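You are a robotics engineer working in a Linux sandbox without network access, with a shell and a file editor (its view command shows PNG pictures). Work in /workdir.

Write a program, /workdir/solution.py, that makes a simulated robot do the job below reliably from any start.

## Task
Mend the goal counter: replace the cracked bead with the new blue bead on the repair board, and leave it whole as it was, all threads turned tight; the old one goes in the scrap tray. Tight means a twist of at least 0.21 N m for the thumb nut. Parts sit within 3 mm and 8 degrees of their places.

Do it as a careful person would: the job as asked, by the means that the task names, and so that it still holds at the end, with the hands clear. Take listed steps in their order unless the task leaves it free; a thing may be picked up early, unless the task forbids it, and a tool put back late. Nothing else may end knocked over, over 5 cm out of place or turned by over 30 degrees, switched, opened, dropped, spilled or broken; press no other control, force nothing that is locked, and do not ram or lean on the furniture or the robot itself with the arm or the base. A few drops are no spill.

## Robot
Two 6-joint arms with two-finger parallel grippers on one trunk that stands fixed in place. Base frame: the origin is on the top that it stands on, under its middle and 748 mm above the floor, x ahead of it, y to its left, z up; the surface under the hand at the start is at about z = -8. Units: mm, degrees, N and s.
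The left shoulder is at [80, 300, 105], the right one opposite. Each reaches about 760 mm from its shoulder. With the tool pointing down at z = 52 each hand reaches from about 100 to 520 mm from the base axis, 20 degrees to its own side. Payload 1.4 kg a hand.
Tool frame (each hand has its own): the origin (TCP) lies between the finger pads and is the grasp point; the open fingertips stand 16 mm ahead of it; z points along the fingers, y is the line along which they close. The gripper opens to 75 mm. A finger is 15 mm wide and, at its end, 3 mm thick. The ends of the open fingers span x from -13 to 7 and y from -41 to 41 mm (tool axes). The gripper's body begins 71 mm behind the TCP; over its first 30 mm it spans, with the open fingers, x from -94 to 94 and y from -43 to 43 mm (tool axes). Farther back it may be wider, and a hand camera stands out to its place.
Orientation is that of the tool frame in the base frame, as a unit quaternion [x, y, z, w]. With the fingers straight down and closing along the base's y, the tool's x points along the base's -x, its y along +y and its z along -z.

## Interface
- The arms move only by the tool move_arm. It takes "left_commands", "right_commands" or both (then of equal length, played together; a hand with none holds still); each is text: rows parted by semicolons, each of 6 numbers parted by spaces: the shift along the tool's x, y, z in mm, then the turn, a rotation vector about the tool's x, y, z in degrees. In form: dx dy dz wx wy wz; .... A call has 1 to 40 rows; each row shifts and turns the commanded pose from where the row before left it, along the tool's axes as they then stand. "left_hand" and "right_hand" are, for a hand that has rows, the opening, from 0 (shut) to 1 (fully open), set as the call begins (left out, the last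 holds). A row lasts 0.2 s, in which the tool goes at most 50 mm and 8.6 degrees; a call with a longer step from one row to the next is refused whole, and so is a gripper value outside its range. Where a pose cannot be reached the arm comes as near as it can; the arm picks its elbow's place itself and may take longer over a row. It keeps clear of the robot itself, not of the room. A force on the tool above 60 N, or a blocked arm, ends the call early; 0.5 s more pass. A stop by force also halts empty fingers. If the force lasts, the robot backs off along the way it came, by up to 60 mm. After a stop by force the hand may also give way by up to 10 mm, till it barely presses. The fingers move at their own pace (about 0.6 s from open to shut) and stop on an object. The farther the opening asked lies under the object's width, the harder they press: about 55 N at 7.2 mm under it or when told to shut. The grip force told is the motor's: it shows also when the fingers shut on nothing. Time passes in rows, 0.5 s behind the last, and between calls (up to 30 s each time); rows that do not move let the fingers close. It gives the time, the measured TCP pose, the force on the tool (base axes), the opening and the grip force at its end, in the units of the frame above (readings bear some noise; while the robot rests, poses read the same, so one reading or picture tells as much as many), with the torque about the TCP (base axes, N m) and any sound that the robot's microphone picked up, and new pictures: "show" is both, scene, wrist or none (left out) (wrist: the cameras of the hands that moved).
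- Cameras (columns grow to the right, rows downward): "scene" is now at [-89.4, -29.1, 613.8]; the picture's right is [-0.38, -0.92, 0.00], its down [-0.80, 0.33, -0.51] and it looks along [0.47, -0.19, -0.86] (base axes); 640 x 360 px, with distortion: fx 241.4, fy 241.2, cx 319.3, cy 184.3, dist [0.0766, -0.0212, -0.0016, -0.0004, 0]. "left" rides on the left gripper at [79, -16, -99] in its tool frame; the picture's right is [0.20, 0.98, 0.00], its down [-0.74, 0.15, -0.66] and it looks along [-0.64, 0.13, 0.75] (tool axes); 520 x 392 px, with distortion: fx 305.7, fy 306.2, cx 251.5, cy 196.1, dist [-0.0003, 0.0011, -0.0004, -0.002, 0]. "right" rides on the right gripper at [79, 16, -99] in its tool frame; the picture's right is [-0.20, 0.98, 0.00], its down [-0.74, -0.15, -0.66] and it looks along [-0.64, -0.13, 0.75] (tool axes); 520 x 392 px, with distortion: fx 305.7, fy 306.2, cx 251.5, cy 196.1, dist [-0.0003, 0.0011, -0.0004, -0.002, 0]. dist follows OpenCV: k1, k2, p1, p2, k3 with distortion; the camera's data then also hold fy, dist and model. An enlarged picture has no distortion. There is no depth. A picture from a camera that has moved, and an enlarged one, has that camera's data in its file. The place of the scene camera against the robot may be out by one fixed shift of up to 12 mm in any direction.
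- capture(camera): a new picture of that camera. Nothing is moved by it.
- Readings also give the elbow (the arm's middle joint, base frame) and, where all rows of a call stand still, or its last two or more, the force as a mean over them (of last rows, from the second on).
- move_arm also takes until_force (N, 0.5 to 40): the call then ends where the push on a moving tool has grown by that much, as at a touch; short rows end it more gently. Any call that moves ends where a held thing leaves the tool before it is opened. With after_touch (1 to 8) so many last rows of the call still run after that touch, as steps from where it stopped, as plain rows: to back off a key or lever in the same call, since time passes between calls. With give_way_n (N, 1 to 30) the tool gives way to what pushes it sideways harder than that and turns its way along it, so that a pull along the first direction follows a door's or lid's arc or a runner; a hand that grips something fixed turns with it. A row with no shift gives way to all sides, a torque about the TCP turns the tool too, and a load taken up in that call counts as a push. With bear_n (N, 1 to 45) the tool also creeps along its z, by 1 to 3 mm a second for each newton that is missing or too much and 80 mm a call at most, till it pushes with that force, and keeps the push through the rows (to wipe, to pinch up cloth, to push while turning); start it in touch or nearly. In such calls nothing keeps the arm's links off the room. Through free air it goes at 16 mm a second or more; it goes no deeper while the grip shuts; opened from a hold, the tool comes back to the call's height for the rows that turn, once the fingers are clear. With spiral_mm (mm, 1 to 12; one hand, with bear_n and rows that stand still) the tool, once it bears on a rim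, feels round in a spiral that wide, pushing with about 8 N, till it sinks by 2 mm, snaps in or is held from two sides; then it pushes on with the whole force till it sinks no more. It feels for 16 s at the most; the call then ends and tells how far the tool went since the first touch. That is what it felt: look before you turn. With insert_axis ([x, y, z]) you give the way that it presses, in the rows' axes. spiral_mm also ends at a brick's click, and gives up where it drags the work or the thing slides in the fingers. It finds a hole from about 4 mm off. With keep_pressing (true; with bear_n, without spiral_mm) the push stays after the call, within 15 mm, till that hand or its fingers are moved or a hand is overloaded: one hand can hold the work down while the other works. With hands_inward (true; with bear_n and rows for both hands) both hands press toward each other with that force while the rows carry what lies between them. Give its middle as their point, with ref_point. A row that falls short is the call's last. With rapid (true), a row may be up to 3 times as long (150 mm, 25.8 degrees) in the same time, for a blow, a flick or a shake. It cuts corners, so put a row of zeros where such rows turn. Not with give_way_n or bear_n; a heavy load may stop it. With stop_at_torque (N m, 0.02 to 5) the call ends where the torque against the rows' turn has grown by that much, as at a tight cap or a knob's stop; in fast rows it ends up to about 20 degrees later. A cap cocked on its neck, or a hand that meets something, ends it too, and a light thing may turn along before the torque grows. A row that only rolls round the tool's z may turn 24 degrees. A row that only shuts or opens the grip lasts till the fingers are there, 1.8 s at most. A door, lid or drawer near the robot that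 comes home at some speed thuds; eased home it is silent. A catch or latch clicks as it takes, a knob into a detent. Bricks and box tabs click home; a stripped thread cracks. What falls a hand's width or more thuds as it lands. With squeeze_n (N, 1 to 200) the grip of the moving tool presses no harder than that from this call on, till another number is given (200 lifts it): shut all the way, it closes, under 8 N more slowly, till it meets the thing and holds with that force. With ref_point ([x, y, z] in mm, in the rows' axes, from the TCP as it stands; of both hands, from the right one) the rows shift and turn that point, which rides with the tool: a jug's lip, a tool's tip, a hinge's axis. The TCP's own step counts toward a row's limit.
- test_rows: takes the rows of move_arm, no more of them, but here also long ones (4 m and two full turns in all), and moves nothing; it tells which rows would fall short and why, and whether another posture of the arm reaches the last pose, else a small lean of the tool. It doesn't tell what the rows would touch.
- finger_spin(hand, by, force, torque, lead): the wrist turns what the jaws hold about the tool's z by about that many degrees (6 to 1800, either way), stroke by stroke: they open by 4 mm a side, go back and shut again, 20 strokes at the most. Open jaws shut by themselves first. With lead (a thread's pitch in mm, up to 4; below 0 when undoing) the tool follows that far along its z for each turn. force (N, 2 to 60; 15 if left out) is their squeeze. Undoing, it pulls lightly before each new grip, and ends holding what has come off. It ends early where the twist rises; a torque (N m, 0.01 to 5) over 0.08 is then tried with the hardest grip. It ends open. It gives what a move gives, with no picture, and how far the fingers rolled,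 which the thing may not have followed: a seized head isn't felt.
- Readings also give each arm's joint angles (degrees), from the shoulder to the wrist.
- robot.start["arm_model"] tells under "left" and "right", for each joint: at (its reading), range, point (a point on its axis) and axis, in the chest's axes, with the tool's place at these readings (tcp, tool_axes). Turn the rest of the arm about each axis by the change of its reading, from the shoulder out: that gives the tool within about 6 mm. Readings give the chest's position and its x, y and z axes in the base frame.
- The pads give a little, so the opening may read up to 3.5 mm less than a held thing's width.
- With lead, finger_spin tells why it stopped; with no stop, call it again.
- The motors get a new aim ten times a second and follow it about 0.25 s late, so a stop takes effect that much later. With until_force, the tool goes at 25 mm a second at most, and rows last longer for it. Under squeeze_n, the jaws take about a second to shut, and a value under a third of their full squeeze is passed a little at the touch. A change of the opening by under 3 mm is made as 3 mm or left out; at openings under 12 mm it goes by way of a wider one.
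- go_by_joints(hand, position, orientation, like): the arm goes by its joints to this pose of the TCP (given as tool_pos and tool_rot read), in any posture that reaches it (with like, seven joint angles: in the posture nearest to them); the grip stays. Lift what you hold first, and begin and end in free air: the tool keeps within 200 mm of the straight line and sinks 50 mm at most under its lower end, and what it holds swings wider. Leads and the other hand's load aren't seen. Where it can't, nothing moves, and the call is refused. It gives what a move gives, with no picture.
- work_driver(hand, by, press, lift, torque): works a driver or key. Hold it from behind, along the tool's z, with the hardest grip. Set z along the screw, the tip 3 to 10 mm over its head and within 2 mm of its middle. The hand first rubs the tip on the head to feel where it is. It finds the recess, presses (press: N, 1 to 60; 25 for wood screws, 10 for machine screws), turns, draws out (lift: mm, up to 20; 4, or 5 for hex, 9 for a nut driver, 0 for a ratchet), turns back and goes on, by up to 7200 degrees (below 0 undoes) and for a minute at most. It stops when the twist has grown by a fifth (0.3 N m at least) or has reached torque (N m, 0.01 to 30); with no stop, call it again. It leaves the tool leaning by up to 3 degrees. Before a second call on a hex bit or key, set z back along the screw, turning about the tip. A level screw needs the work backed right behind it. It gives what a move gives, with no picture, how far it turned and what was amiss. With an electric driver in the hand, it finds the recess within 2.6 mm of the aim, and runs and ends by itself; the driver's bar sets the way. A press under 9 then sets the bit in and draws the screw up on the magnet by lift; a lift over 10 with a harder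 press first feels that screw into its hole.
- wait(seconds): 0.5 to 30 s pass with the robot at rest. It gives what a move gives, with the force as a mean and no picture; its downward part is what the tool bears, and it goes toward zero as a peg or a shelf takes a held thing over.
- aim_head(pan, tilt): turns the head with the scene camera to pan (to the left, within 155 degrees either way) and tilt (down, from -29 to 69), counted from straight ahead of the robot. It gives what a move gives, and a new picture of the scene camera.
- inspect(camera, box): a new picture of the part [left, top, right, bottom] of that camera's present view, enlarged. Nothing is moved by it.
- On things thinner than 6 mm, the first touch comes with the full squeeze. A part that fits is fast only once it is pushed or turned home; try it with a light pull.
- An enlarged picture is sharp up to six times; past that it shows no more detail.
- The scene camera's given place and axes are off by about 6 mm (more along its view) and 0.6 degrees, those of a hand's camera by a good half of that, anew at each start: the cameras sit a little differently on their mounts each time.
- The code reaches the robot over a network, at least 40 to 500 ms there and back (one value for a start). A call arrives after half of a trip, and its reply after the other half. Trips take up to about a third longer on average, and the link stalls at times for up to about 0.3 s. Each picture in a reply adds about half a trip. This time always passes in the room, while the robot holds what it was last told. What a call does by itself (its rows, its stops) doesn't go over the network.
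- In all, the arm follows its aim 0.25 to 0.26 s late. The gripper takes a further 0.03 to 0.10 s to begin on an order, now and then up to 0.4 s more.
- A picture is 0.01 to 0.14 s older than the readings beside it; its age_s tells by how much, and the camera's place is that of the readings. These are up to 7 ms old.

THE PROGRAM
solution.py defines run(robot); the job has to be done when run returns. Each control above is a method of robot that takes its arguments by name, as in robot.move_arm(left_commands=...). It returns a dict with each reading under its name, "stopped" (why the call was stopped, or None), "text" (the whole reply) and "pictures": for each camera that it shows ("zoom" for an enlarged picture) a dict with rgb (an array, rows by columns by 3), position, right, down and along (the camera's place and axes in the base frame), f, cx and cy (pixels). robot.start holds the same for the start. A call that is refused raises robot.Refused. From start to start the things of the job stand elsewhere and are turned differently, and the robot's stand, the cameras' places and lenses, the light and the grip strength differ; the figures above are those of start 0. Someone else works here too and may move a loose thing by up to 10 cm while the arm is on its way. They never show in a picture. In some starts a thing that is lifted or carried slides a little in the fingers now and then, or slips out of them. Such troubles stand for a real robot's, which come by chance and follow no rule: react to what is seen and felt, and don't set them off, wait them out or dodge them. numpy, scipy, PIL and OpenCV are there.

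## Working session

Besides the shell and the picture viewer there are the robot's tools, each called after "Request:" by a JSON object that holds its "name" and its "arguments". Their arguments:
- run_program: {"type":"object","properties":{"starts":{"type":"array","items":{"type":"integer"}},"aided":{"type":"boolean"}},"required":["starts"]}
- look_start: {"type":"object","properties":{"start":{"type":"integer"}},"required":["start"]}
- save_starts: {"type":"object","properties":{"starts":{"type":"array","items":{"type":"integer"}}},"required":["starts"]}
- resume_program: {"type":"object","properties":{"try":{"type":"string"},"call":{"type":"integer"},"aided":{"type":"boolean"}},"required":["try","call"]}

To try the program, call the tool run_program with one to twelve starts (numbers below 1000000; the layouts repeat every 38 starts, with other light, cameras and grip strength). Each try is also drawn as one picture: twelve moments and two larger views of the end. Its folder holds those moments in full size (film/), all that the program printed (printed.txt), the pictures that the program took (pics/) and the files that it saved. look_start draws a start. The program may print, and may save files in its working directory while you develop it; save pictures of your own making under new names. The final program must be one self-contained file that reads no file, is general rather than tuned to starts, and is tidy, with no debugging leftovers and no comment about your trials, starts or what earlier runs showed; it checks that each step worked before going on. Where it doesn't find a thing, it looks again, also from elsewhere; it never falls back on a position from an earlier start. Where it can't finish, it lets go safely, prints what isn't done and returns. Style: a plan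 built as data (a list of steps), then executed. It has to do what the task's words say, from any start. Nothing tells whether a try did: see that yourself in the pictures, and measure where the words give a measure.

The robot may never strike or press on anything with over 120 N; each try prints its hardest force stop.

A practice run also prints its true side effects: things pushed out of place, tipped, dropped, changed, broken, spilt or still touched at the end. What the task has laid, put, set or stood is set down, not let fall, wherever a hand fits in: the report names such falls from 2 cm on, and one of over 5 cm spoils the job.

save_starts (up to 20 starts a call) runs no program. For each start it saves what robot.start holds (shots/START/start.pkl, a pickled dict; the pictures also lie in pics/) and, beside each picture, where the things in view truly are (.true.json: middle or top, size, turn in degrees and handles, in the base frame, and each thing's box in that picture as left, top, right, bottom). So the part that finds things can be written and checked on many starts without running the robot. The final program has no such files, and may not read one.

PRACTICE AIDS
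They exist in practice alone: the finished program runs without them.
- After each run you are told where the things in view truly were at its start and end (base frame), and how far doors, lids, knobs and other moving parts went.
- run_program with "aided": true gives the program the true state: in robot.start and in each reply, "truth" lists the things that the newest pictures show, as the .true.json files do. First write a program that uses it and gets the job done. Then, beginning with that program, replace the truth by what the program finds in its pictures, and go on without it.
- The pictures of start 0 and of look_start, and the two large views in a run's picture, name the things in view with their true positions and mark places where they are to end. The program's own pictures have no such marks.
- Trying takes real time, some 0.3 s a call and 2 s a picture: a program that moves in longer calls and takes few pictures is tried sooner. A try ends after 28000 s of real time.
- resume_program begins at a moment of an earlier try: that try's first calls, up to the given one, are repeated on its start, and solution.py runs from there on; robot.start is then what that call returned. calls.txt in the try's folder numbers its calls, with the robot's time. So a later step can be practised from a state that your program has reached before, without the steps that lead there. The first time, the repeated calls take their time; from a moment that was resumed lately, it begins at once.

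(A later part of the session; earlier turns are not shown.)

```bash
cd /workdir && wc -l src/*.py && cat src/a_geom.py src/b_vision.py src/c_models.py
```

```text
  120 src/a_geom.py
  220 src/b_vision.py
   57 src/c_models.py
  153 src/d_arm.py
  141 src/e_hand.py
  267 src/f_bench.py
   67 src/g_planner.py
  485 src/h_job.py
   53 src/i_plan.py
 1563 total
"""Mend the goal counter: swap its cracked bead for the new one and close it up again.

Everything is measured in the board frame: the origin lies on the board under the
rod, y points from the rod to the post, z up. Lengths are mm, angles degrees.
"""
from collections import namedtuple
from copy import copy
from itertools import islice, product

import cv2
import numpy as np
from scipy.spatial import ConvexHull
from scipy.spatial.transform import Rotation


class Trouble(Exception):
    """A step did not work out."""


class Slip(Trouble):
    """What was held has left the fingers, or has turned in them."""


# ---------------------------------------------------------------- geometry

def turn(vector):
    return Rotation.from_rotvec(np.radians(vector)).as_matrix()


def turn_of(R):
    return np.degrees(Rotation.from_matrix(R).as_rotvec())


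def pose(R=np.eye(3), p=(0, 0, 0)):
    T = np.eye(4)
    T[:3, :3], T[:3, 3] = R, p
    return T


def shift(x=0.0, y=0.0, z=0.0):
    return pose(p=(x, y, z))


def spin(yaw, about=(0, 0, 0)):
    """A turn round the vertical through a point."""
    R = turn([0, 0, yaw])
    return pose(R, about - R @ about)


def step(x):
    """The pose of a shift and a rotation vector."""
    return pose(turn(x[3:]), x[:3])


def step_of(T):
    return np.r_[T[:3, 3], turn_of(T[:3, :3])]


def inv(T):
    return pose(T[:3, :3].T, -T[:3, :3].T @ T[:3, 3])


def apply(T, points):
    return np.asarray(points, float) @ T[:3, :3].T + T[:3, 3]


def carry_steps(T):
    """Maps a small step in the frame T to the same motion in the frame that T is given in."""
    R = T[:3, :3]
    return np.block([[R, np.radians(np.cross(T[:3, 3], R.T).T)], [np.zeros((3, 3)), R]])


def blend(A, B, t):
    R = A[:3, :3] @ turn(t * turn_of(A[:3, :3].T @ B[:3, :3]))
    return pose(R, A[:3, 3] + t * (B[:3, 3] - A[:3, 3]))


def unit(v):
    return v / (np.linalg.norm(v, axis=-1, keepdims=True) + 1e-12)


def bearing(v):
    return np.degrees(np.arctan2(v[1], v[0]))


def wrap(angle, period=360):
    return (angle + period / 2) % period - period / 2


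def level(T):
    return shift(*T[:3, 3]) @ spin(bearing(T[:3, 0]))


def attitude(yaw, tilt):
    """Fingers down, tipped forward by tilt toward the bearing yaw; they close level."""
    return turn([0, 0, yaw]) @ turn([0, 180 - tilt, 0])


def yaw_tilt(T):
    yaw = wrap(bearing(T[:3, 1]) - 90)
    ahead = turn([0, 0, -yaw]) @ T[:3, 2]
    return yaw, np.degrees(np.arctan2(ahead[0], -ahead[2]))


def block(xs, ys, zs):
    return np.array(list(product(xs, ys, zs)), float)


def segment_gap(point, a, b):
    t = np.clip((point - a) @ (b - a) / ((b - a) @ (b - a)), 0, 1)
    return np.linalg.norm(a + t * (b - a) - point)


def eased(length):
    """Shares of a way of so many full steps, with a soft start and end."""
    n = int(length) + 3
    speed = np.minimum(np.minimum(np.arange(n) + 0.7, n - 0.3 - np.arange(n)), 2.7)
    return np.cumsum(speed) / speed.sum()


# ---------------------------------------------------------------- fitting shapes to pictures

class Shape:
    """Points on a thing's edges, and the convex solids that can hide them."""

    def __init__(self):
        self.points, self.tangents, self.walls, self.solids = [], [], [], []

    def solid(self, corners):
        self.solids.append(np.unique(ConvexHull(corners).equations.round(4), axis=0))
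        return self

    def line(self, a, b, n):
        a, b = np.array(a, float), np.array(b, float)
        self.points.append(a + np.outer((np.arange(n) + 1) / (n + 1), b - a))
        self.tangents.append(np.tile(unit(b - a), (n, 1)))
        return self

    def box(self, xs, ys, zs, n=(14, 18, 5)):
        for i, j in product((0, 1), repeat=2):
            self.line((xs[0], ys[i], zs[j]), (xs[1], ys[i], zs[j]), n[0])
            self.line((xs[i], ys[0], zs[j]), (xs[i], ys[1], zs[j]), n[1])
            self.line((xs[i], ys[j], zs[0]), (xs[i], ys[j], zs[1]), n[2])
        return self.solid(block(xs, ys, zs))

    def ring(self, r, z, at=(0, 0), n=36):
        a = np.arange(n) * 2 * np.pi / n
        self.points.append(np.c_[at[0] + r * np.cos(a), at[1] + r * np.sin(a), 0 * a + z])
        self.tangents.append(np.c_[-np.sin(a), np.cos(a), 0 * a])
        return self

    def lathe(self, profile, at=(0, 0), n=36, m=5):
        """An upright round solid, from (radius, height) pairs."""
        for r, z in profile:
            self.ring(r, z, at, n)
        for (r0, z0), (r1, z1) in zip(profile, profile[1:]):
            if r0 == r1:
                self.walls.append((np.array(at, float), r0, np.linspace(z0, z1, m + 2)[1:-1]))
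        return self.solid(np.vstack(self.points[-len(profile):]))

    def add(self, other, scale=1.0, T=np.eye(4)):
        """Take in another shape, which stands upright at T."""
        R, p = T[:3, :3], T[:3, 3]
        self.points += [apply(T, scale * points) for points in other.points]
        self.tangents += [tangents @ R.T for tangents in other.tangents]
        self.walls += [(scale * R[:2, :2] @ at + p[:2], scale * r, scale * z + p[2]) for at, r, z in other.walls]
        self.solids += [faces * [1, 1, 1, scale] @ inv(T) for faces in other.solids]
        return self

    def edges(self, eye):
        points, tangents = list(self.points), list(self.tangents)
        for at, r, z in self.walls:
            d = eye[:2] - at
            for sign in (1, -1):
                a = np.arctan2(d[1], d[0]) + sign * np.arccos(min(1, r / np.hypot(*d)))
                points.append(np.c_[np.tile(at + [r * np.cos(a), r * np.sin(a)], (len(z), 1)), z])
                tangents.append(np.tile([0, 0, 1.0], (len(z), 1)))
        return np.vstack(points), np.vstack(tangents)

    def hides(self, eye, points, grow=-0.08):
        hidden = np.zeros(len(points), bool)
        for faces in self.solids:
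            slope = (points - eye) @ faces[:, :3].T
            cut = (grow - faces[:, :3] @ eye - faces[:, 3]) / np.where(abs(slope) < 1e-9, 1e-9, slope)
            hidden |= np.where(slope < 0, cut, 0).max(1) < np.where(slope >= 0, cut, 1).min(1)
        return hidden


Fit = namedtuple("Fit", "T ways weight quality count")


class View:
    """An undistorted picture. Poses of things are given in the camera's frame."""

    def __init__(self, picture):
        self.f = np.array([picture["f"], picture.get("fy", picture["f"])])
        self.c = np.array([picture["cx"], picture["cy"]]) - 0.5
        axes = np.c_[picture["right"], picture["down"], picture["along"]]
        self.T = pose(turn(turn_of(axes)), picture["position"])
        self.rgb = np.ascontiguousarray(picture["rgb"])
        self.size = np.array(self.rgb.shape[1::-1])
        if "dist" in picture:
            K = np.array([[self.f[0], 0, self.c[0]], [0, self.f[1], self.c[1]], [0, 0, 1]])
            maps = cv2.initUndistortRectifyMap(K, np.array(picture["dist"], float), None, K,
                                               self.rgb.shape[1::-1], cv2.CV_32FC1)
            self.rgb = cv2.remap(self.rgb, *maps, cv2.INTER_CUBIC, borderMode=cv2.BORDER_REPLICATE)
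        self.image = cv2.GaussianBlur(20 * np.sqrt(self.rgb.astype(np.float32) + 20), (0, 0), 0.8)
        gx, gy = (cv2.Scharr(self.image, -1, *order, scale=1 / 32) for order in ((1, 0), (0, 1)))
        xx, yy, xy = (cv2.GaussianBlur(v.sum(2), (0, 0), 1.0) for v in (gx * gx, gy * gy, gx * gy))
        self.grain = cv2.GaussianBlur(np.dstack([xx - yy, 2 * xy]) / (xx + yy + 40)[..., None], (0, 0), 1.0)
        self.screens = []

    def pixels(self, points):
        return self.c + self.f * points[..., :2] / np.maximum(points[..., 2:], 1)

    def ray(self, uv):
        return np.r_[(uv - self.c) / self.f, 1]

    def inside(self, uv, margin=3):
        return ((uv > margin) & (uv < self.size - 1 - margin)).all(-1)

    def frame(self, points, least):
        """A box of the picture's own shape round the points, and at least that share of it."""
        uv = self.pixels(points).clip(0, self.size)
        half = self.size / 2 * np.clip((np.ptp(uv, axis=0) / self.size).max() + 0.04, least, 1)
        middle = np.clip((uv.min(0) + uv.max(0)) / 2, half, self.size - half)
        return [int(round(v)) for v in (*(middle - half), *(middle + half))]

    def behind(self, shape, T, grow):
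        """The same view, with one more thing that hides others."""
        view = copy(self)
        view.screens = self.screens + [(shape, T, grow)]
        return view

    def shows(self, points, margin=3):
        """Which points lie in the picture, with none of the screens (shape, pose, growth) before them."""
        ok = (points[:, 2] > 20) & self.inside(self.pixels(points), margin)
        for shape, T, grow in self.screens:
            ok[ok] = ~shape.hides(inv(T)[:3, 3], apply(inv(T), points[ok]), grow)
        return ok

    def outline(self, shape, T, margin=3):
        """The visible edge points: pixels, normals, and how a step of the shape moves the pixels."""
        eye, R = inv(T)[:3, 3], T[:3, :3]
        points, tangents = shape.edges(eye)
        ok = self.shows(apply(T, points), margin)
        ok[ok] = ~shape.hides(eye, points[ok])
        points, seen = points[ok], apply(T, points[ok])
        slope = (R[None, :2] - (seen[:, :2] / seen[:, 2:])[:, :, None] * R[2]) * (self.f / seen[:, 2:])[:, :, None]
        along = unit(np.einsum("nij,nj->ni", slope, tangents[ok]))
        motion = np.concatenate([slope, np.radians(np.cross(points[:, None], slope))], axis=2)
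        return self.pixels(seen), np.c_[-along[:, 1], along[:, 0]], motion

    def votes(self, uv, normals, reach):
        """How well the picture's grain follows the edges, for every shift within reach."""
        straight, slanted = (np.pad(self.grain[..., i], 2 * reach) for i in (0, 1))
        total = np.zeros((2 * reach + 1,) * 2, np.float32)
        ok = self.inside(uv, 1 - reach)
        for (u, v), (a, b) in zip(np.rint(uv[ok]).astype(int) + reach, normals[ok].astype(np.float32)):
            window = np.s_[v:v + 2 * reach + 1, u:u + 2 * reach + 1]
            total += (a * a - b * b) * straight[window] + 2 * a * b * slanted[window]
        return total

    def seek(self, uv, normals, reach):
        """The distance to the likeliest edge along each normal, and that edge's clearness."""
        steps = np.arange(-int(reach) - 3, int(reach) + 4, dtype=np.float32)
        profile = 0
        for side in range(-2, 3):
            grid = (uv + side * normals[:, ::-1] * [1, -1])[:, None] + steps[:, None] * normals[:, None]
            profile = profile + cv2.remap(self.image, grid.astype(np.float32), None, cv2.INTER_LINEAR,
                                          borderMode=cv2.BORDER_REPLICATE) / 5
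        slope = np.linalg.norm(profile[:, 2:] - profile[:, :-2], axis=2) / 2
        a, b, c = slope[:, :-2], slope[:, 1:-1], slope[:, 2:]
        at = steps[2:-2] + (0.5 * (a - c) / np.minimum(a - 2 * b + c, -1e-3)).clip(-0.5, 0.5)
        clear = ((b >= a) & (b > c) & (b > 1.5)) * b * b / (b * b + 36)
        best = np.arange(len(uv)), (clear * np.exp(-(at / reach) ** 2)).argmax(1)
        return at[best], clear[best]

    def search(self, shape, T, slack):
        """Slide the outline over the picture; gives the best score and the amounts of slack it takes."""
        motion = self.outline(shape, T, -40)[2]
        if len(motion) < 8:
            return 0.0, np.zeros(slack.shape[1])
        spread = motion.mean(0) @ slack
        solve = spread.T @ np.linalg.inv(spread @ spread.T + np.eye(2))
        reach = int(np.clip(3.5 * np.linalg.norm(spread, 2), 4, 90))
        uv, normals, _ = self.outline(shape, T, -reach)
        grid = np.dstack(np.meshgrid(*[np.arange(-reach, reach + 1)] * 2)) @ solve.T
        score = self.votes(uv, normals, reach) / (1 + ((grid ** 2).sum(2) / 25) ** 2)
        return score.max(), grid[np.unravel_index(score.argmax(), score.shape)]

    def fit(self, shape, T0, slack, ways=None):
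        """Fit a shape near T0. The columns of slack are the steps by which it may well be off."""
        if ways is None:
            ways = self.search(shape, T0, slack)[1]
        prior = np.eye(len(ways))
        for reach in (7, 5, 4, 3, 2, 1.5, 1.5):
            uv, normals, motion = self.outline(shape, T0 @ step(slack @ ways))
            if len(uv) < 8:
                return Fit(T0, 0 * ways, 0 * prior, 0.0, 0)
            gap, clear = self.seek(uv, normals, reach)
            J, change = np.einsum("ni,nij->nj", normals, motion) @ slack, 0 * ways
            for _ in range(4):
                agree = clear / (1 + ((gap - J @ change) / (0.35 * reach)) ** 2) ** 2
                weight = J.T @ (J * agree[:, None])
                change = np.linalg.solve(weight + prior, J.T @ (agree * gap) - ways)
            ways = ways + change
        return Fit(T0 @ step(slack @ ways), ways, weight, agree.mean(), len(uv))

    def fit_best(self, shape, guesses, slack, keep=3):
        """Search from many guesses, each a pose and amounts of slack; fit the likeliest and give the best."""
        found = [(self.search(shape, T @ step(slack @ ways), slack), T, ways) for T, ways in guesses]
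        found.sort(key=lambda item: -item[0][0])
        return max((self.fit(shape, T, slack, ways + more) for (_, more), T, ways in found[:keep]),
                   key=lambda fit: fit.quality)

    def fit_widely(self, shape, T, slack, tries=24):
        spread = np.random.default_rng(0).normal(size=(tries, slack.shape[1])) * np.linspace(0, 1.6, tries)[:, None] ** 0.5
        return self.fit_best(shape, [(T, ways) for ways in spread], slack)

    def colours(self, points):
        uv = self.pixels(points).reshape(-1, points.shape[-2], 2).astype(np.float32)
        return cv2.remap(self.rgb, uv, None, cv2.INTER_LINEAR).reshape(points.shape).astype(float)


def blueness(rgb):
    rgb = rgb.astype(np.float32)
    return (rgb[..., 2] - np.maximum(rgb[..., 0], rgb[..., 1])) / (rgb[..., 2] + 30)


def redness(rgb):
    return (rgb[..., 0] + np.minimum(rgb[..., 2], 0.6 * rgb[..., 0]) - 2 * rgb[..., 1]) / (rgb[..., 0] + 20)


def peaks(score, apart, least):
    """The (column, row) of a map's local maxima, best first."""
    rows, columns = np.nonzero((score >= cv2.dilate(score, np.ones((apart, apart)))) & (score > least))
    return np.c_[columns, rows][np.argsort(-score[rows, columns])]


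# ---------------------------------------------------------------- what the things look like
# Sizes are nominal: all but the tray's and the gripper's are multiplied by the scale that is seen.

STACK_FOOT, ROD_TOP, PIN_TOP, NUT_SEAT, STUD_TOP = 22.0, 130.0, 143.5, 143.85, 158.0
PIN_Y, PITCH, THREAD_TURNS = 29.0, 1.0, 6.3
TRAY_HALF, TRAY_FLOOR, TRAY_RIM, NEST_TOP, TABLE = 48.0, 4.0, 21.0, 20.0, -9.0
FULL_OPENING, FULL_SQUEEZE = 75.0, 200
CUBE = block(*[(-1, 1)] * 3)
FINGER_CORNER = np.array([6.0, 0.0, 14.4])

# A part's origin is the foot of its bore. It is pinched at y = middle, with the fingers' corner pinch high.
Kind = namedtuple("Kind", "shape height width length middle pinch squeeze")
BEAD = Kind(Shape().lathe([(10.4, 0), (13, 2.5), (13, 11.5), (10.4, 14)]).ring(5.75, 14, n=24),
            14, 26, 26, 0, 2.8, 25)
BUMPER = Kind(Shape().lathe([(10.8, 0.3), (10.8, 8.7)]).ring(5.75, 9, n=24), 9, 22, 22, 0, 2.0, 8)
BRACKET = Kind(Shape().box((-19.8, 19.8), (-17.7, 36.7), (0, 13.85)).ring(3.5, 13.85, n=12)
               .ring(3.5, 13.85, (0, PIN_Y), n=12), 14, 40, 55, 9.5, 3.0, 30)
NUT = Kind(Shape().lathe([(7.6, 0), (7.6, 4.3)], m=2).lathe([(15, 4.3), (15, 12.95)], n=48).ring(3.3, 12.95, n=16),
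           13, 30, 30, 0, 3.8, 30)

NEST = Shape().box((-37.8, 37.8), (-35.6, 51.8), (0, NEST_TOP))
FRAME = (Shape().box((-20.3, 20.3), (-18.5, 33), (0, 22.2)).box((-11.5, 11.5), (24, 33.75), (22.2, ROD_TOP), (8, 4, 36))
         .lathe([(5, STACK_FOOT), (5, ROD_TOP)], n=16, m=40).lathe([(3, ROD_TOP), (3, STUD_TOP - 1)], n=12, m=16)
         .lathe([(3, ROD_TOP), (3, PIN_TOP - 1)], (0, PIN_Y), n=12, m=6))
PEGS = Shape()
for peg in product((-100, -170), (-70, 0, 70)):
    PEGS.lathe([(4, 0), (4, 10.5)], peg, n=8, m=3)
BOARD = Shape().box((-230, 230), (-150, 150), (TABLE, 0), (40, 26, 0))
TRAY = Shape().box((-TRAY_HALF, TRAY_HALF), (-TRAY_HALF, TRAY_HALF), (0, TRAY_RIM), (20, 20, 0))


def finger_outline(width):
    shape = Shape()
    for side in (1, -1):
        far = [(5.8, 0, 14.4), (-5.05, 0, 14.4), (-17.9, 0.1, 0.5), (-54.6, 2.6, -40)]
        near = [(5.8, 0, 14.4), (5.8, 2.83, 14.4), (6.1, 7.48, -12.75), (6, 24, -52)]
        for corners, counts in ((far, (6, 8, 24)), (near, (2, 16, 20))):
            corners = [(x, side * (width / 2 + y), z) for x, y, z in corners]
            for a, b, n in zip(corners, corners[1:], counts):
                shape.line(a, b, n)
    return shape


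def gripper(width):
    """The fingers, their carriages, the gripper's body and the wrist as solids in the tool frame."""
    shape = Shape().solid(block((-94, 8), (-48, 48), (-70, -260))).solid(block((-84, 8), (-48, 48), (-62, -70)))
    cuts = [(14.4, -5, 3), (0.5, -18, 5.5), (-13, -30, 7.5), (-52, -66, 24), (-70, -82, 24)]
    for side, run in product((1, -1), (cuts[:3], cuts[2:])):
        shape.solid([(x, side * (width / 2 + y), z) for z, far, thick in run for x in (far, 6) for y in (0, thick)])
    return shape


def gripper_and_camera(width, mount):
    lens = apply(mount, (0, 0, -12))
    return gripper(width).solid(lens + 22 * CUBE).solid(np.vstack([lens + 12 * CUBE, block((0,), (-15, 15), (-100, -150))]))
```

```bash
cd /workdir && cat src/d_arm.py src/e_hand.py
```

```text
# ---------------------------------------------------------------- the arm

class Chain:
    """The arm's kinematics, by the joint readings."""

    JOINTS = [0, 1, 3, 4, 5, 6]

    def __init__(self, start, side):
        model = start["arm_model"][side]
        chest = pose(np.array(start["chest axes"], float).T, start["chest position"])
        at, self.limits, points, axes = (np.array(model[key], float)[self.JOINTS]
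                                         for key in ("at", "range", "point", "axis"))
        self.zero, self.points, self.axes = at, apply(chest, points), unit(axes @ chest[:3, :3].T)
        self.end = chest @ pose(turn(turn_of(np.array(model["tool_axes"]).T)), model["tcp"])

    def links(self, q):
        """The tool's pose, and a point on each joint's axis with that axis."""
        R, p, points, axes = np.eye(3), np.zeros(3), [], []
        for point, axis, bend in zip(self.points, self.axes, turn(self.axes * (q - self.zero)[:, None])):
            points.append(R @ point + p)
            axes.append(R @ axis)
            R = R @ bend
            p = points[-1] - R @ point
        return pose(R, p) @ self.end, np.array(points), np.array(axes)

    def forward(self, q):
        return self.links(q)[0]

    def jacobian(self, q):
        """The tool's pose, and its step along its own axes for a degree of each joint."""
        T, points, axes = self.links(q)
        return T, np.vstack([(np.radians(np.cross(axes, T[:3, 3] - points)) @ T[:3, :3]).T, (axes @ T[:3, :3]).T])

    def spare(self, q):
        return min((q - self.limits[:, 0]).min(), (self.limits[:, 1] - q).min())

    def inverse(self, goal, q):
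        weights = np.array([1, 1, 1, 3, 3, 3])
        for _ in range(25):
            T, J = self.jacobian(q)
            gap, J = weights * step_of(inv(T) @ goal), weights[:, None] * J
            if abs(gap).max() < 0.01:
                return q
            change = np.linalg.solve(J.T @ J + 1e-3 * np.eye(6), J.T @ gap)
            q = q + change * min(1, 25 / abs(change).max())
        return None


class Arm:
    """A soft arm with sticky joints: each joint is aimed past its goal by its sag and its friction."""

    BACKLASH = np.array([0.15, 0.02, 0.02, 0.02, 0.07, 0.03])
    STIFFNESS = np.radians([80, 80, 80, 10, 10, 10])

    def __init__(self, robot, side):
        self.robot, self.side, self.chain = robot, side, Chain(robot.start, side)
        self.take(robot.start)
        self.aim = pose(attitude(*5 * np.round(np.array(yaw_tilt(self.read_pose)) / 5)), self.read_pose[:3, 3])
        self.drag = np.c_[np.zeros(6), [0.45, 0.75, 0.7, 0.7, 0.65, 0.6]]
        self.drag_doubt = np.tile(np.diag([0.35, 0.2]) ** 2, (6, 1, 1))
        self.lag, self.shut, self.load_width = np.zeros(6), False, 0.0
        self.full_view = View(robot.start["pictures"][side])
        self.told_mount = inv(self.read_pose) @ self.full_view.T

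    def read(self, name):
        return np.array(self.reply[self.side + "_" + name], float)

    def take(self, reply):
        """Keep a reply; the rounded joint readings are sharpened by the tool's pose."""
        self.reply = reply
        self.width = float(self.read("width"))
        self.read_pose = pose(Rotation.from_quat(self.read("tool_rot")).as_matrix(), self.read("tool_pos"))
        q = self.read("joint angles")[Chain.JOINTS]
        T, J = self.chain.jacobian(q)
        self.q = q + np.linalg.solve(J.T @ J + 0.5 * np.eye(6), J.T @ step_of(inv(T) @ self.read_pose))

    def anchor(self):
        """Set the commanded pose outright; rows only add to it."""
        self.aim = self.read_pose
        self.take(self.robot.go_by_joints(hand=self.side, position=self.read("tool_pos").tolist(),
                                          orientation=self.read("tool_rot").tolist(),
                                          like=self.read("joint angles").tolist()))

    def send(self, aims, rest, opening=None, fingers_first=False, **options):
        """Command joint aims, one a row, then rest for some rows."""
        rows = [np.zeros(6)] * 3 * fingers_first
        for goal in map(self.chain.forward, aims):
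            whole, origin = step_of(inv(self.aim) @ goal), self.aim
            n = int(max(np.linalg.norm(whole[:3]) / 48, np.linalg.norm(whole[3:]) / 8.4)) + 1
            for i in range(n):
                last, self.aim = self.aim, blend(origin, goal, (i + 1) / n)
                rows.append(step_of(inv(last) @ self.aim))
        rows += [np.zeros(6)] * rest
        if opening is not None:
            options[self.side + "_hand"] = float(np.clip(opening / FULL_OPENING, 0, 1))
            self.shut, self.load_width = opening == 0, 0.0
        for i in range(0, len(rows), 40):
            options[self.side + "_commands"] = "; ".join(" ".join("%.4f" % v for v in row) for row in rows[i:i + 40])
            self.take(self.robot.move_arm(**options))
            reason = self.reply["stopped"] or "out of reach" * ("out of reach" in self.reply["text"])
            if reason:
                self.anchor()
            if self.width < self.load_width or "left the tool" in reason:
                self.load_width = 0.0
                raise Slip("it slipped out of the fingers")
            if reason:
                raise Trouble("the arm stopped: %s" % reason)

    def open(self, opening):
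        """Open the fingers while the joints go slack."""
        self.send([self.q + self.drag[:, 0]], 5, opening)

    def grip(self, squeeze):
        """Shut the fingers while the joints go slack. A light grip shuts slowly."""
        self.send([self.q + self.drag[:, 0]], 5 if squeeze > 8 else 12, 0, squeeze_n=squeeze)

    def follow(self, path, free=True, rest=4, press=0.0, **options):
        """Go through joint readings, pressing down by so many N. In free air, the miss teaches the drag."""
        path = np.array(path)
        steps = np.diff(np.vstack([self.q, path]), axis=0)
        ways = np.sign(steps) * (abs(steps).sum(0) > 0.04)
        tool, points, axes = self.chain.links(self.q)
        levers = np.cross(axes, points - tool[:3, 3])[:, 2] / 1000
        aims = path + self.drag[:, 0] + self.drag[:, 1] * ways + np.outer(press, levers / self.STIFFNESS)
        self.send(aims, rest, **options)
        self.drag_doubt += np.diag([1, 0.3]) * 0.0005 * (1 + abs(steps).sum())
        last_run = (abs(steps) * np.cumprod((ways == ways[-1])[::-1], axis=0)[::-1]).sum(0)
        last_run = np.maximum(abs(ways[-1]) * last_run + ways[-1] * (self.q - path[-1]), 0)
        self.lag = np.clip(self.lag + ways[-1] * last_run, -self.BACKLASH, self.BACKLASH)
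        for j in np.flatnonzero(free * (last_run > 0.12)):
            h, doubt = np.array([1, ways[-1, j]]), self.drag_doubt[j]
            gain = doubt @ h / (h @ doubt @ h + 0.12 ** 2)
            self.drag[j] += gain * np.clip(aims[-1, j] - self.q[j] - h @ self.drag[j], -0.8, 0.8)
            doubt -= np.outer(gain, h @ doubt)
        self.drag = self.drag.clip([-1.5, 0.2], [1.5, 1.6])

    def rise(self):
        """Lift the hand straight up, tipping it outward as the wrist demands, and draw it in."""
        start, foot = self.read_pose, self.chain.points[0]
        out = bearing(start[:3, 3] - foot)
        lifted = pose(turn(turn([0, 0, out]) @ [0, -30, 0]) @ start[:3, :3], (*start[:2, 3], 245))
        drawn_in = pose(attitude(out, 40), (*(foot + turn([0, 0, out]) @ [260, 0, 0])[:2], 290))
        path = [self.q]
        for a, b in ((start, lifted), (lifted, drawn_in)):
            for t in eased(7):
                q = self.chain.inverse(blend(a, b, t), path[-1])
                if q is None:
                    raise Trouble("the arm can't rise")
                path.append(q.clip(*(self.chain.limits + [2.5, -2.5]).T))
        self.follow(path[1:], free=False)
        self.anchor()


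# ---------------------------------------------------------------- the working hand

class Hand:
    """The working arm and its camera, in the board frame.

    A Kalman filter learns from every look at the counter: the board's pose, the zero errors of the
    joints, their passing errors, the gripper's seat on the wrist, and the size of the things.
    """

    BOARD, ZERO, PASSING, SEAT, SCALE = np.s_[0:6], np.s_[6:12], np.s_[12:18], np.s_[18:24], 24
    PASSING_ERROR = np.array([0.07, 0.05, 0.05, 0.08, 0.08, 0.15])

    def __init__(self, arm, board, scale):
        self.arm, self.robot, self.board, self.scale = arm, arm.robot, board, scale
        self.zero, self.passing, self.seat = np.zeros(6), np.zeros(6), np.eye(4)
        self.doubt = np.diag(np.r_[13, 13, 9, 0.5, 0.5, 2.5, 1.5, 1, 1, 3, 2, 2, self.PASSING_ERROR,
                                   1, 1, 1.5, 0.3, 0.3, 0.3, 0.03] ** 2)
        self.mount, self.seen_from = arm.told_mount, arm.q

    def at(self, q):
        return inv(self.board) @ self.arm.chain.forward(q + self.zero + self.passing) @ self.seat

    @property
    def tool(self):
        return self.at(self.arm.q - self.arm.lag)

    def joints(self, T, q=None):
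        """The joint readings that put the tool at T; None where it can't be had."""
        error = self.zero + self.passing
        q = self.arm.chain.inverse(self.board @ T @ inv(self.seat), (self.arm.q if q is None else q) + error)
        return None if q is None or self.arm.chain.spare(q - error) < 3.5 else q - error

    @property
    def foot(self):
        return apply(inv(self.board), self.arm.chain.points[0])

    def outward(self, point):
        return bearing(np.array(point[:2]) - self.foot[:2])

    # seeing

    def lose_board(self, guess):
        """The board has been moved on the table, to about that pose."""
        moved = inv(self.board) @ guess
        self.board = self.board @ shift(*moved[:2, 3]) @ spin(bearing(moved[:3, 0]))
        self.doubt += np.diag(np.r_[12, 12, 0.5, 0, 0, 3, np.zeros(19)] ** 2)

    def find_fingers(self):
        """Measure where the camera sits against the fingertips."""
        side = self.arm.side
        view = View(self.robot.capture(camera=side)["pictures"][side])
        fit = view.fit_widely(finger_outline(self.arm.width), inv(self.arm.told_mount), np.diag([3, 3, 3, 0.2, 0.2, 0.2]))
        self.mount = inv(fit.T)
        return fit.quality > 0.45

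    def look(self, points=None):
        """A picture of the hand's camera, enlarged to the given points."""
        side, camera = self.arm.side, self.tool @ self.mount
        if points is None:
            view = View(self.robot.capture(camera=side)["pictures"][side])
        else:
            box = self.arm.full_view.frame(apply(inv(camera), points), 0.25)
            view = View(self.robot.inspect(camera=side, box=box)["pictures"]["zoom"])
        view.T, view.screens = camera, [(gripper(self.arm.width), inv(self.mount), 1.0)]
        return view

    def locate(self, view, shape):
        """Fit a shape that stands at the origin, and learn from it if it fits."""
        kept = np.exp(-abs(self.arm.q - self.seen_from).sum() / 30 - 0.1)
        fade = np.r_[np.ones(12), [kept] * 6, np.ones(7)]
        drift = np.r_[0.2, 0.2, 0.03, 0.02, 0.02, 0.3, np.zeros(19)]
        drift[self.PASSING] = self.PASSING_ERROR * np.sqrt(1 - kept ** 2)
        self.doubt = self.doubt * np.outer(fade, fade) + np.diag(drift ** 2)
        self.passing, self.seen_from = kept * self.passing, self.arm.q
        tool, root = self.tool, np.linalg.cholesky(self.doubt)
        view.T = tool @ self.mount
        by_joints = -carry_steps(tool) @ self.arm.chain.jacobian(self.arm.q + self.zero)[1]
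        effect = np.c_[np.eye(6), by_joints, by_joints, -carry_steps(tool), np.r_[view.T[:3, 3], 0, 0, 0]]
        slack = effect @ root
        fit = (view.fit_widely if np.linalg.norm(slack[:3]) > 5 else view.fit)(shape, inv(view.T), slack)
        if fit.quality < 0.15 or fit.count < 60:
            return False
        change = root @ fit.ways
        self.board, self.seat = self.board @ step(change[self.BOARD]), self.seat @ step(change[self.SEAT])
        self.zero, self.passing = self.zero + change[self.ZERO], self.passing + change[self.PASSING]
        self.scale *= 1 + change[self.SCALE]
        self.doubt = root @ np.linalg.solve(np.eye(25) + 0.25 * fit.weight, root.T) + np.diag((0.03 * change) ** 2)
        view.T = self.tool @ self.mount
        return True

    # moving

    def trace(self, poses):
        path = [self.arm.q]
        for T in poses:
            path.append(self.joints(T, path[-1]))
            if path[-1] is None:
                raise Trouble("the arm can't get there")
        path = np.array(path[1:])
        return path + self.arm.BACKLASH * np.sign(np.diff(np.vstack([self.arm.q - self.arm.lag, path]), axis=0))

    def glide(self, goal, pace=10, free=True, rest=4):
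        """Go straight to a pose, at about pace mm a row."""
        start = self.tool
        gap = step_of(inv(start) @ goal)
        length = np.hypot(np.linalg.norm(gap[:3]), 4 * np.linalg.norm(gap[3:])) / pace
        self.arm.follow(self.trace([blend(start, goal, t) for t in eased(length)]), free, rest)
        if free and np.linalg.norm((self.tool - goal)[:3, 3]) > 11:
            raise Trouble("something holds the hand up")

    def lift(self, height, **options):
        self.glide(shift(z=height) @ self.tool, **options)

    def wiggle(self, goal, radius, sway):
        """Circle level round a pose and sway round the rod, pressing down lightly at first, then harder."""
        t = np.linspace(0, 1, 29)[1:]
        circle = radius * np.minimum(0.3 + t, 6 * (1 - t)) * np.exp(8j * np.pi * t)
        poses = [shift(c.real, c.imag) @ spin(yaw) @ goal for c, yaw in zip(circle, sway * np.sin(5 * np.pi * t))]
        self.arm.follow(self.trace(poses), free=False, rest=2, press=0.3 + 3 * t ** 1.5)

    def trim(self, goal, within, tries=8):
        """Nudge a few joints at a time, till the fingertips are within so many mm (level, upright) of goal."""
        allowed, extra = np.array([within[0], within[0], within[1], 1.2, 1.2, 1.0]), np.zeros(6)
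        for _ in range(tries):
            tool = self.tool
            to_tip = carry_steps(shift(*-apply(tool, (0, 0, 12))) @ tool) / allowed[:, None]
            gap = to_tip @ step_of(inv(tool) @ goal)
            if max(np.hypot(*gap[:2]), *abs(gap[2:])) < 1:
                return True
            J, before, choices = to_tip @ self.arm.chain.jacobian(self.arm.q + self.zero)[1], self.arm.q, []
            for used in list(product((0, 1), repeat=6))[1:]:
                change = np.linalg.lstsq(J * used, gap, rcond=None)[0] * used
                choices.append((((gap - J @ change) ** 2).sum() + ((0.07 * J * used) ** 2).sum(), change))
            change = min(choices, key=lambda choice: choice[0])[1]
            way = np.sign(change)
            change += way * (self.arm.BACKLASH + extra) - abs(way) * self.arm.lag
            self.arm.follow([before + change])
            extra = np.where(way * (self.arm.q - before) < 0.04, extra + 0.1 * abs(way), 0)
        return False
```

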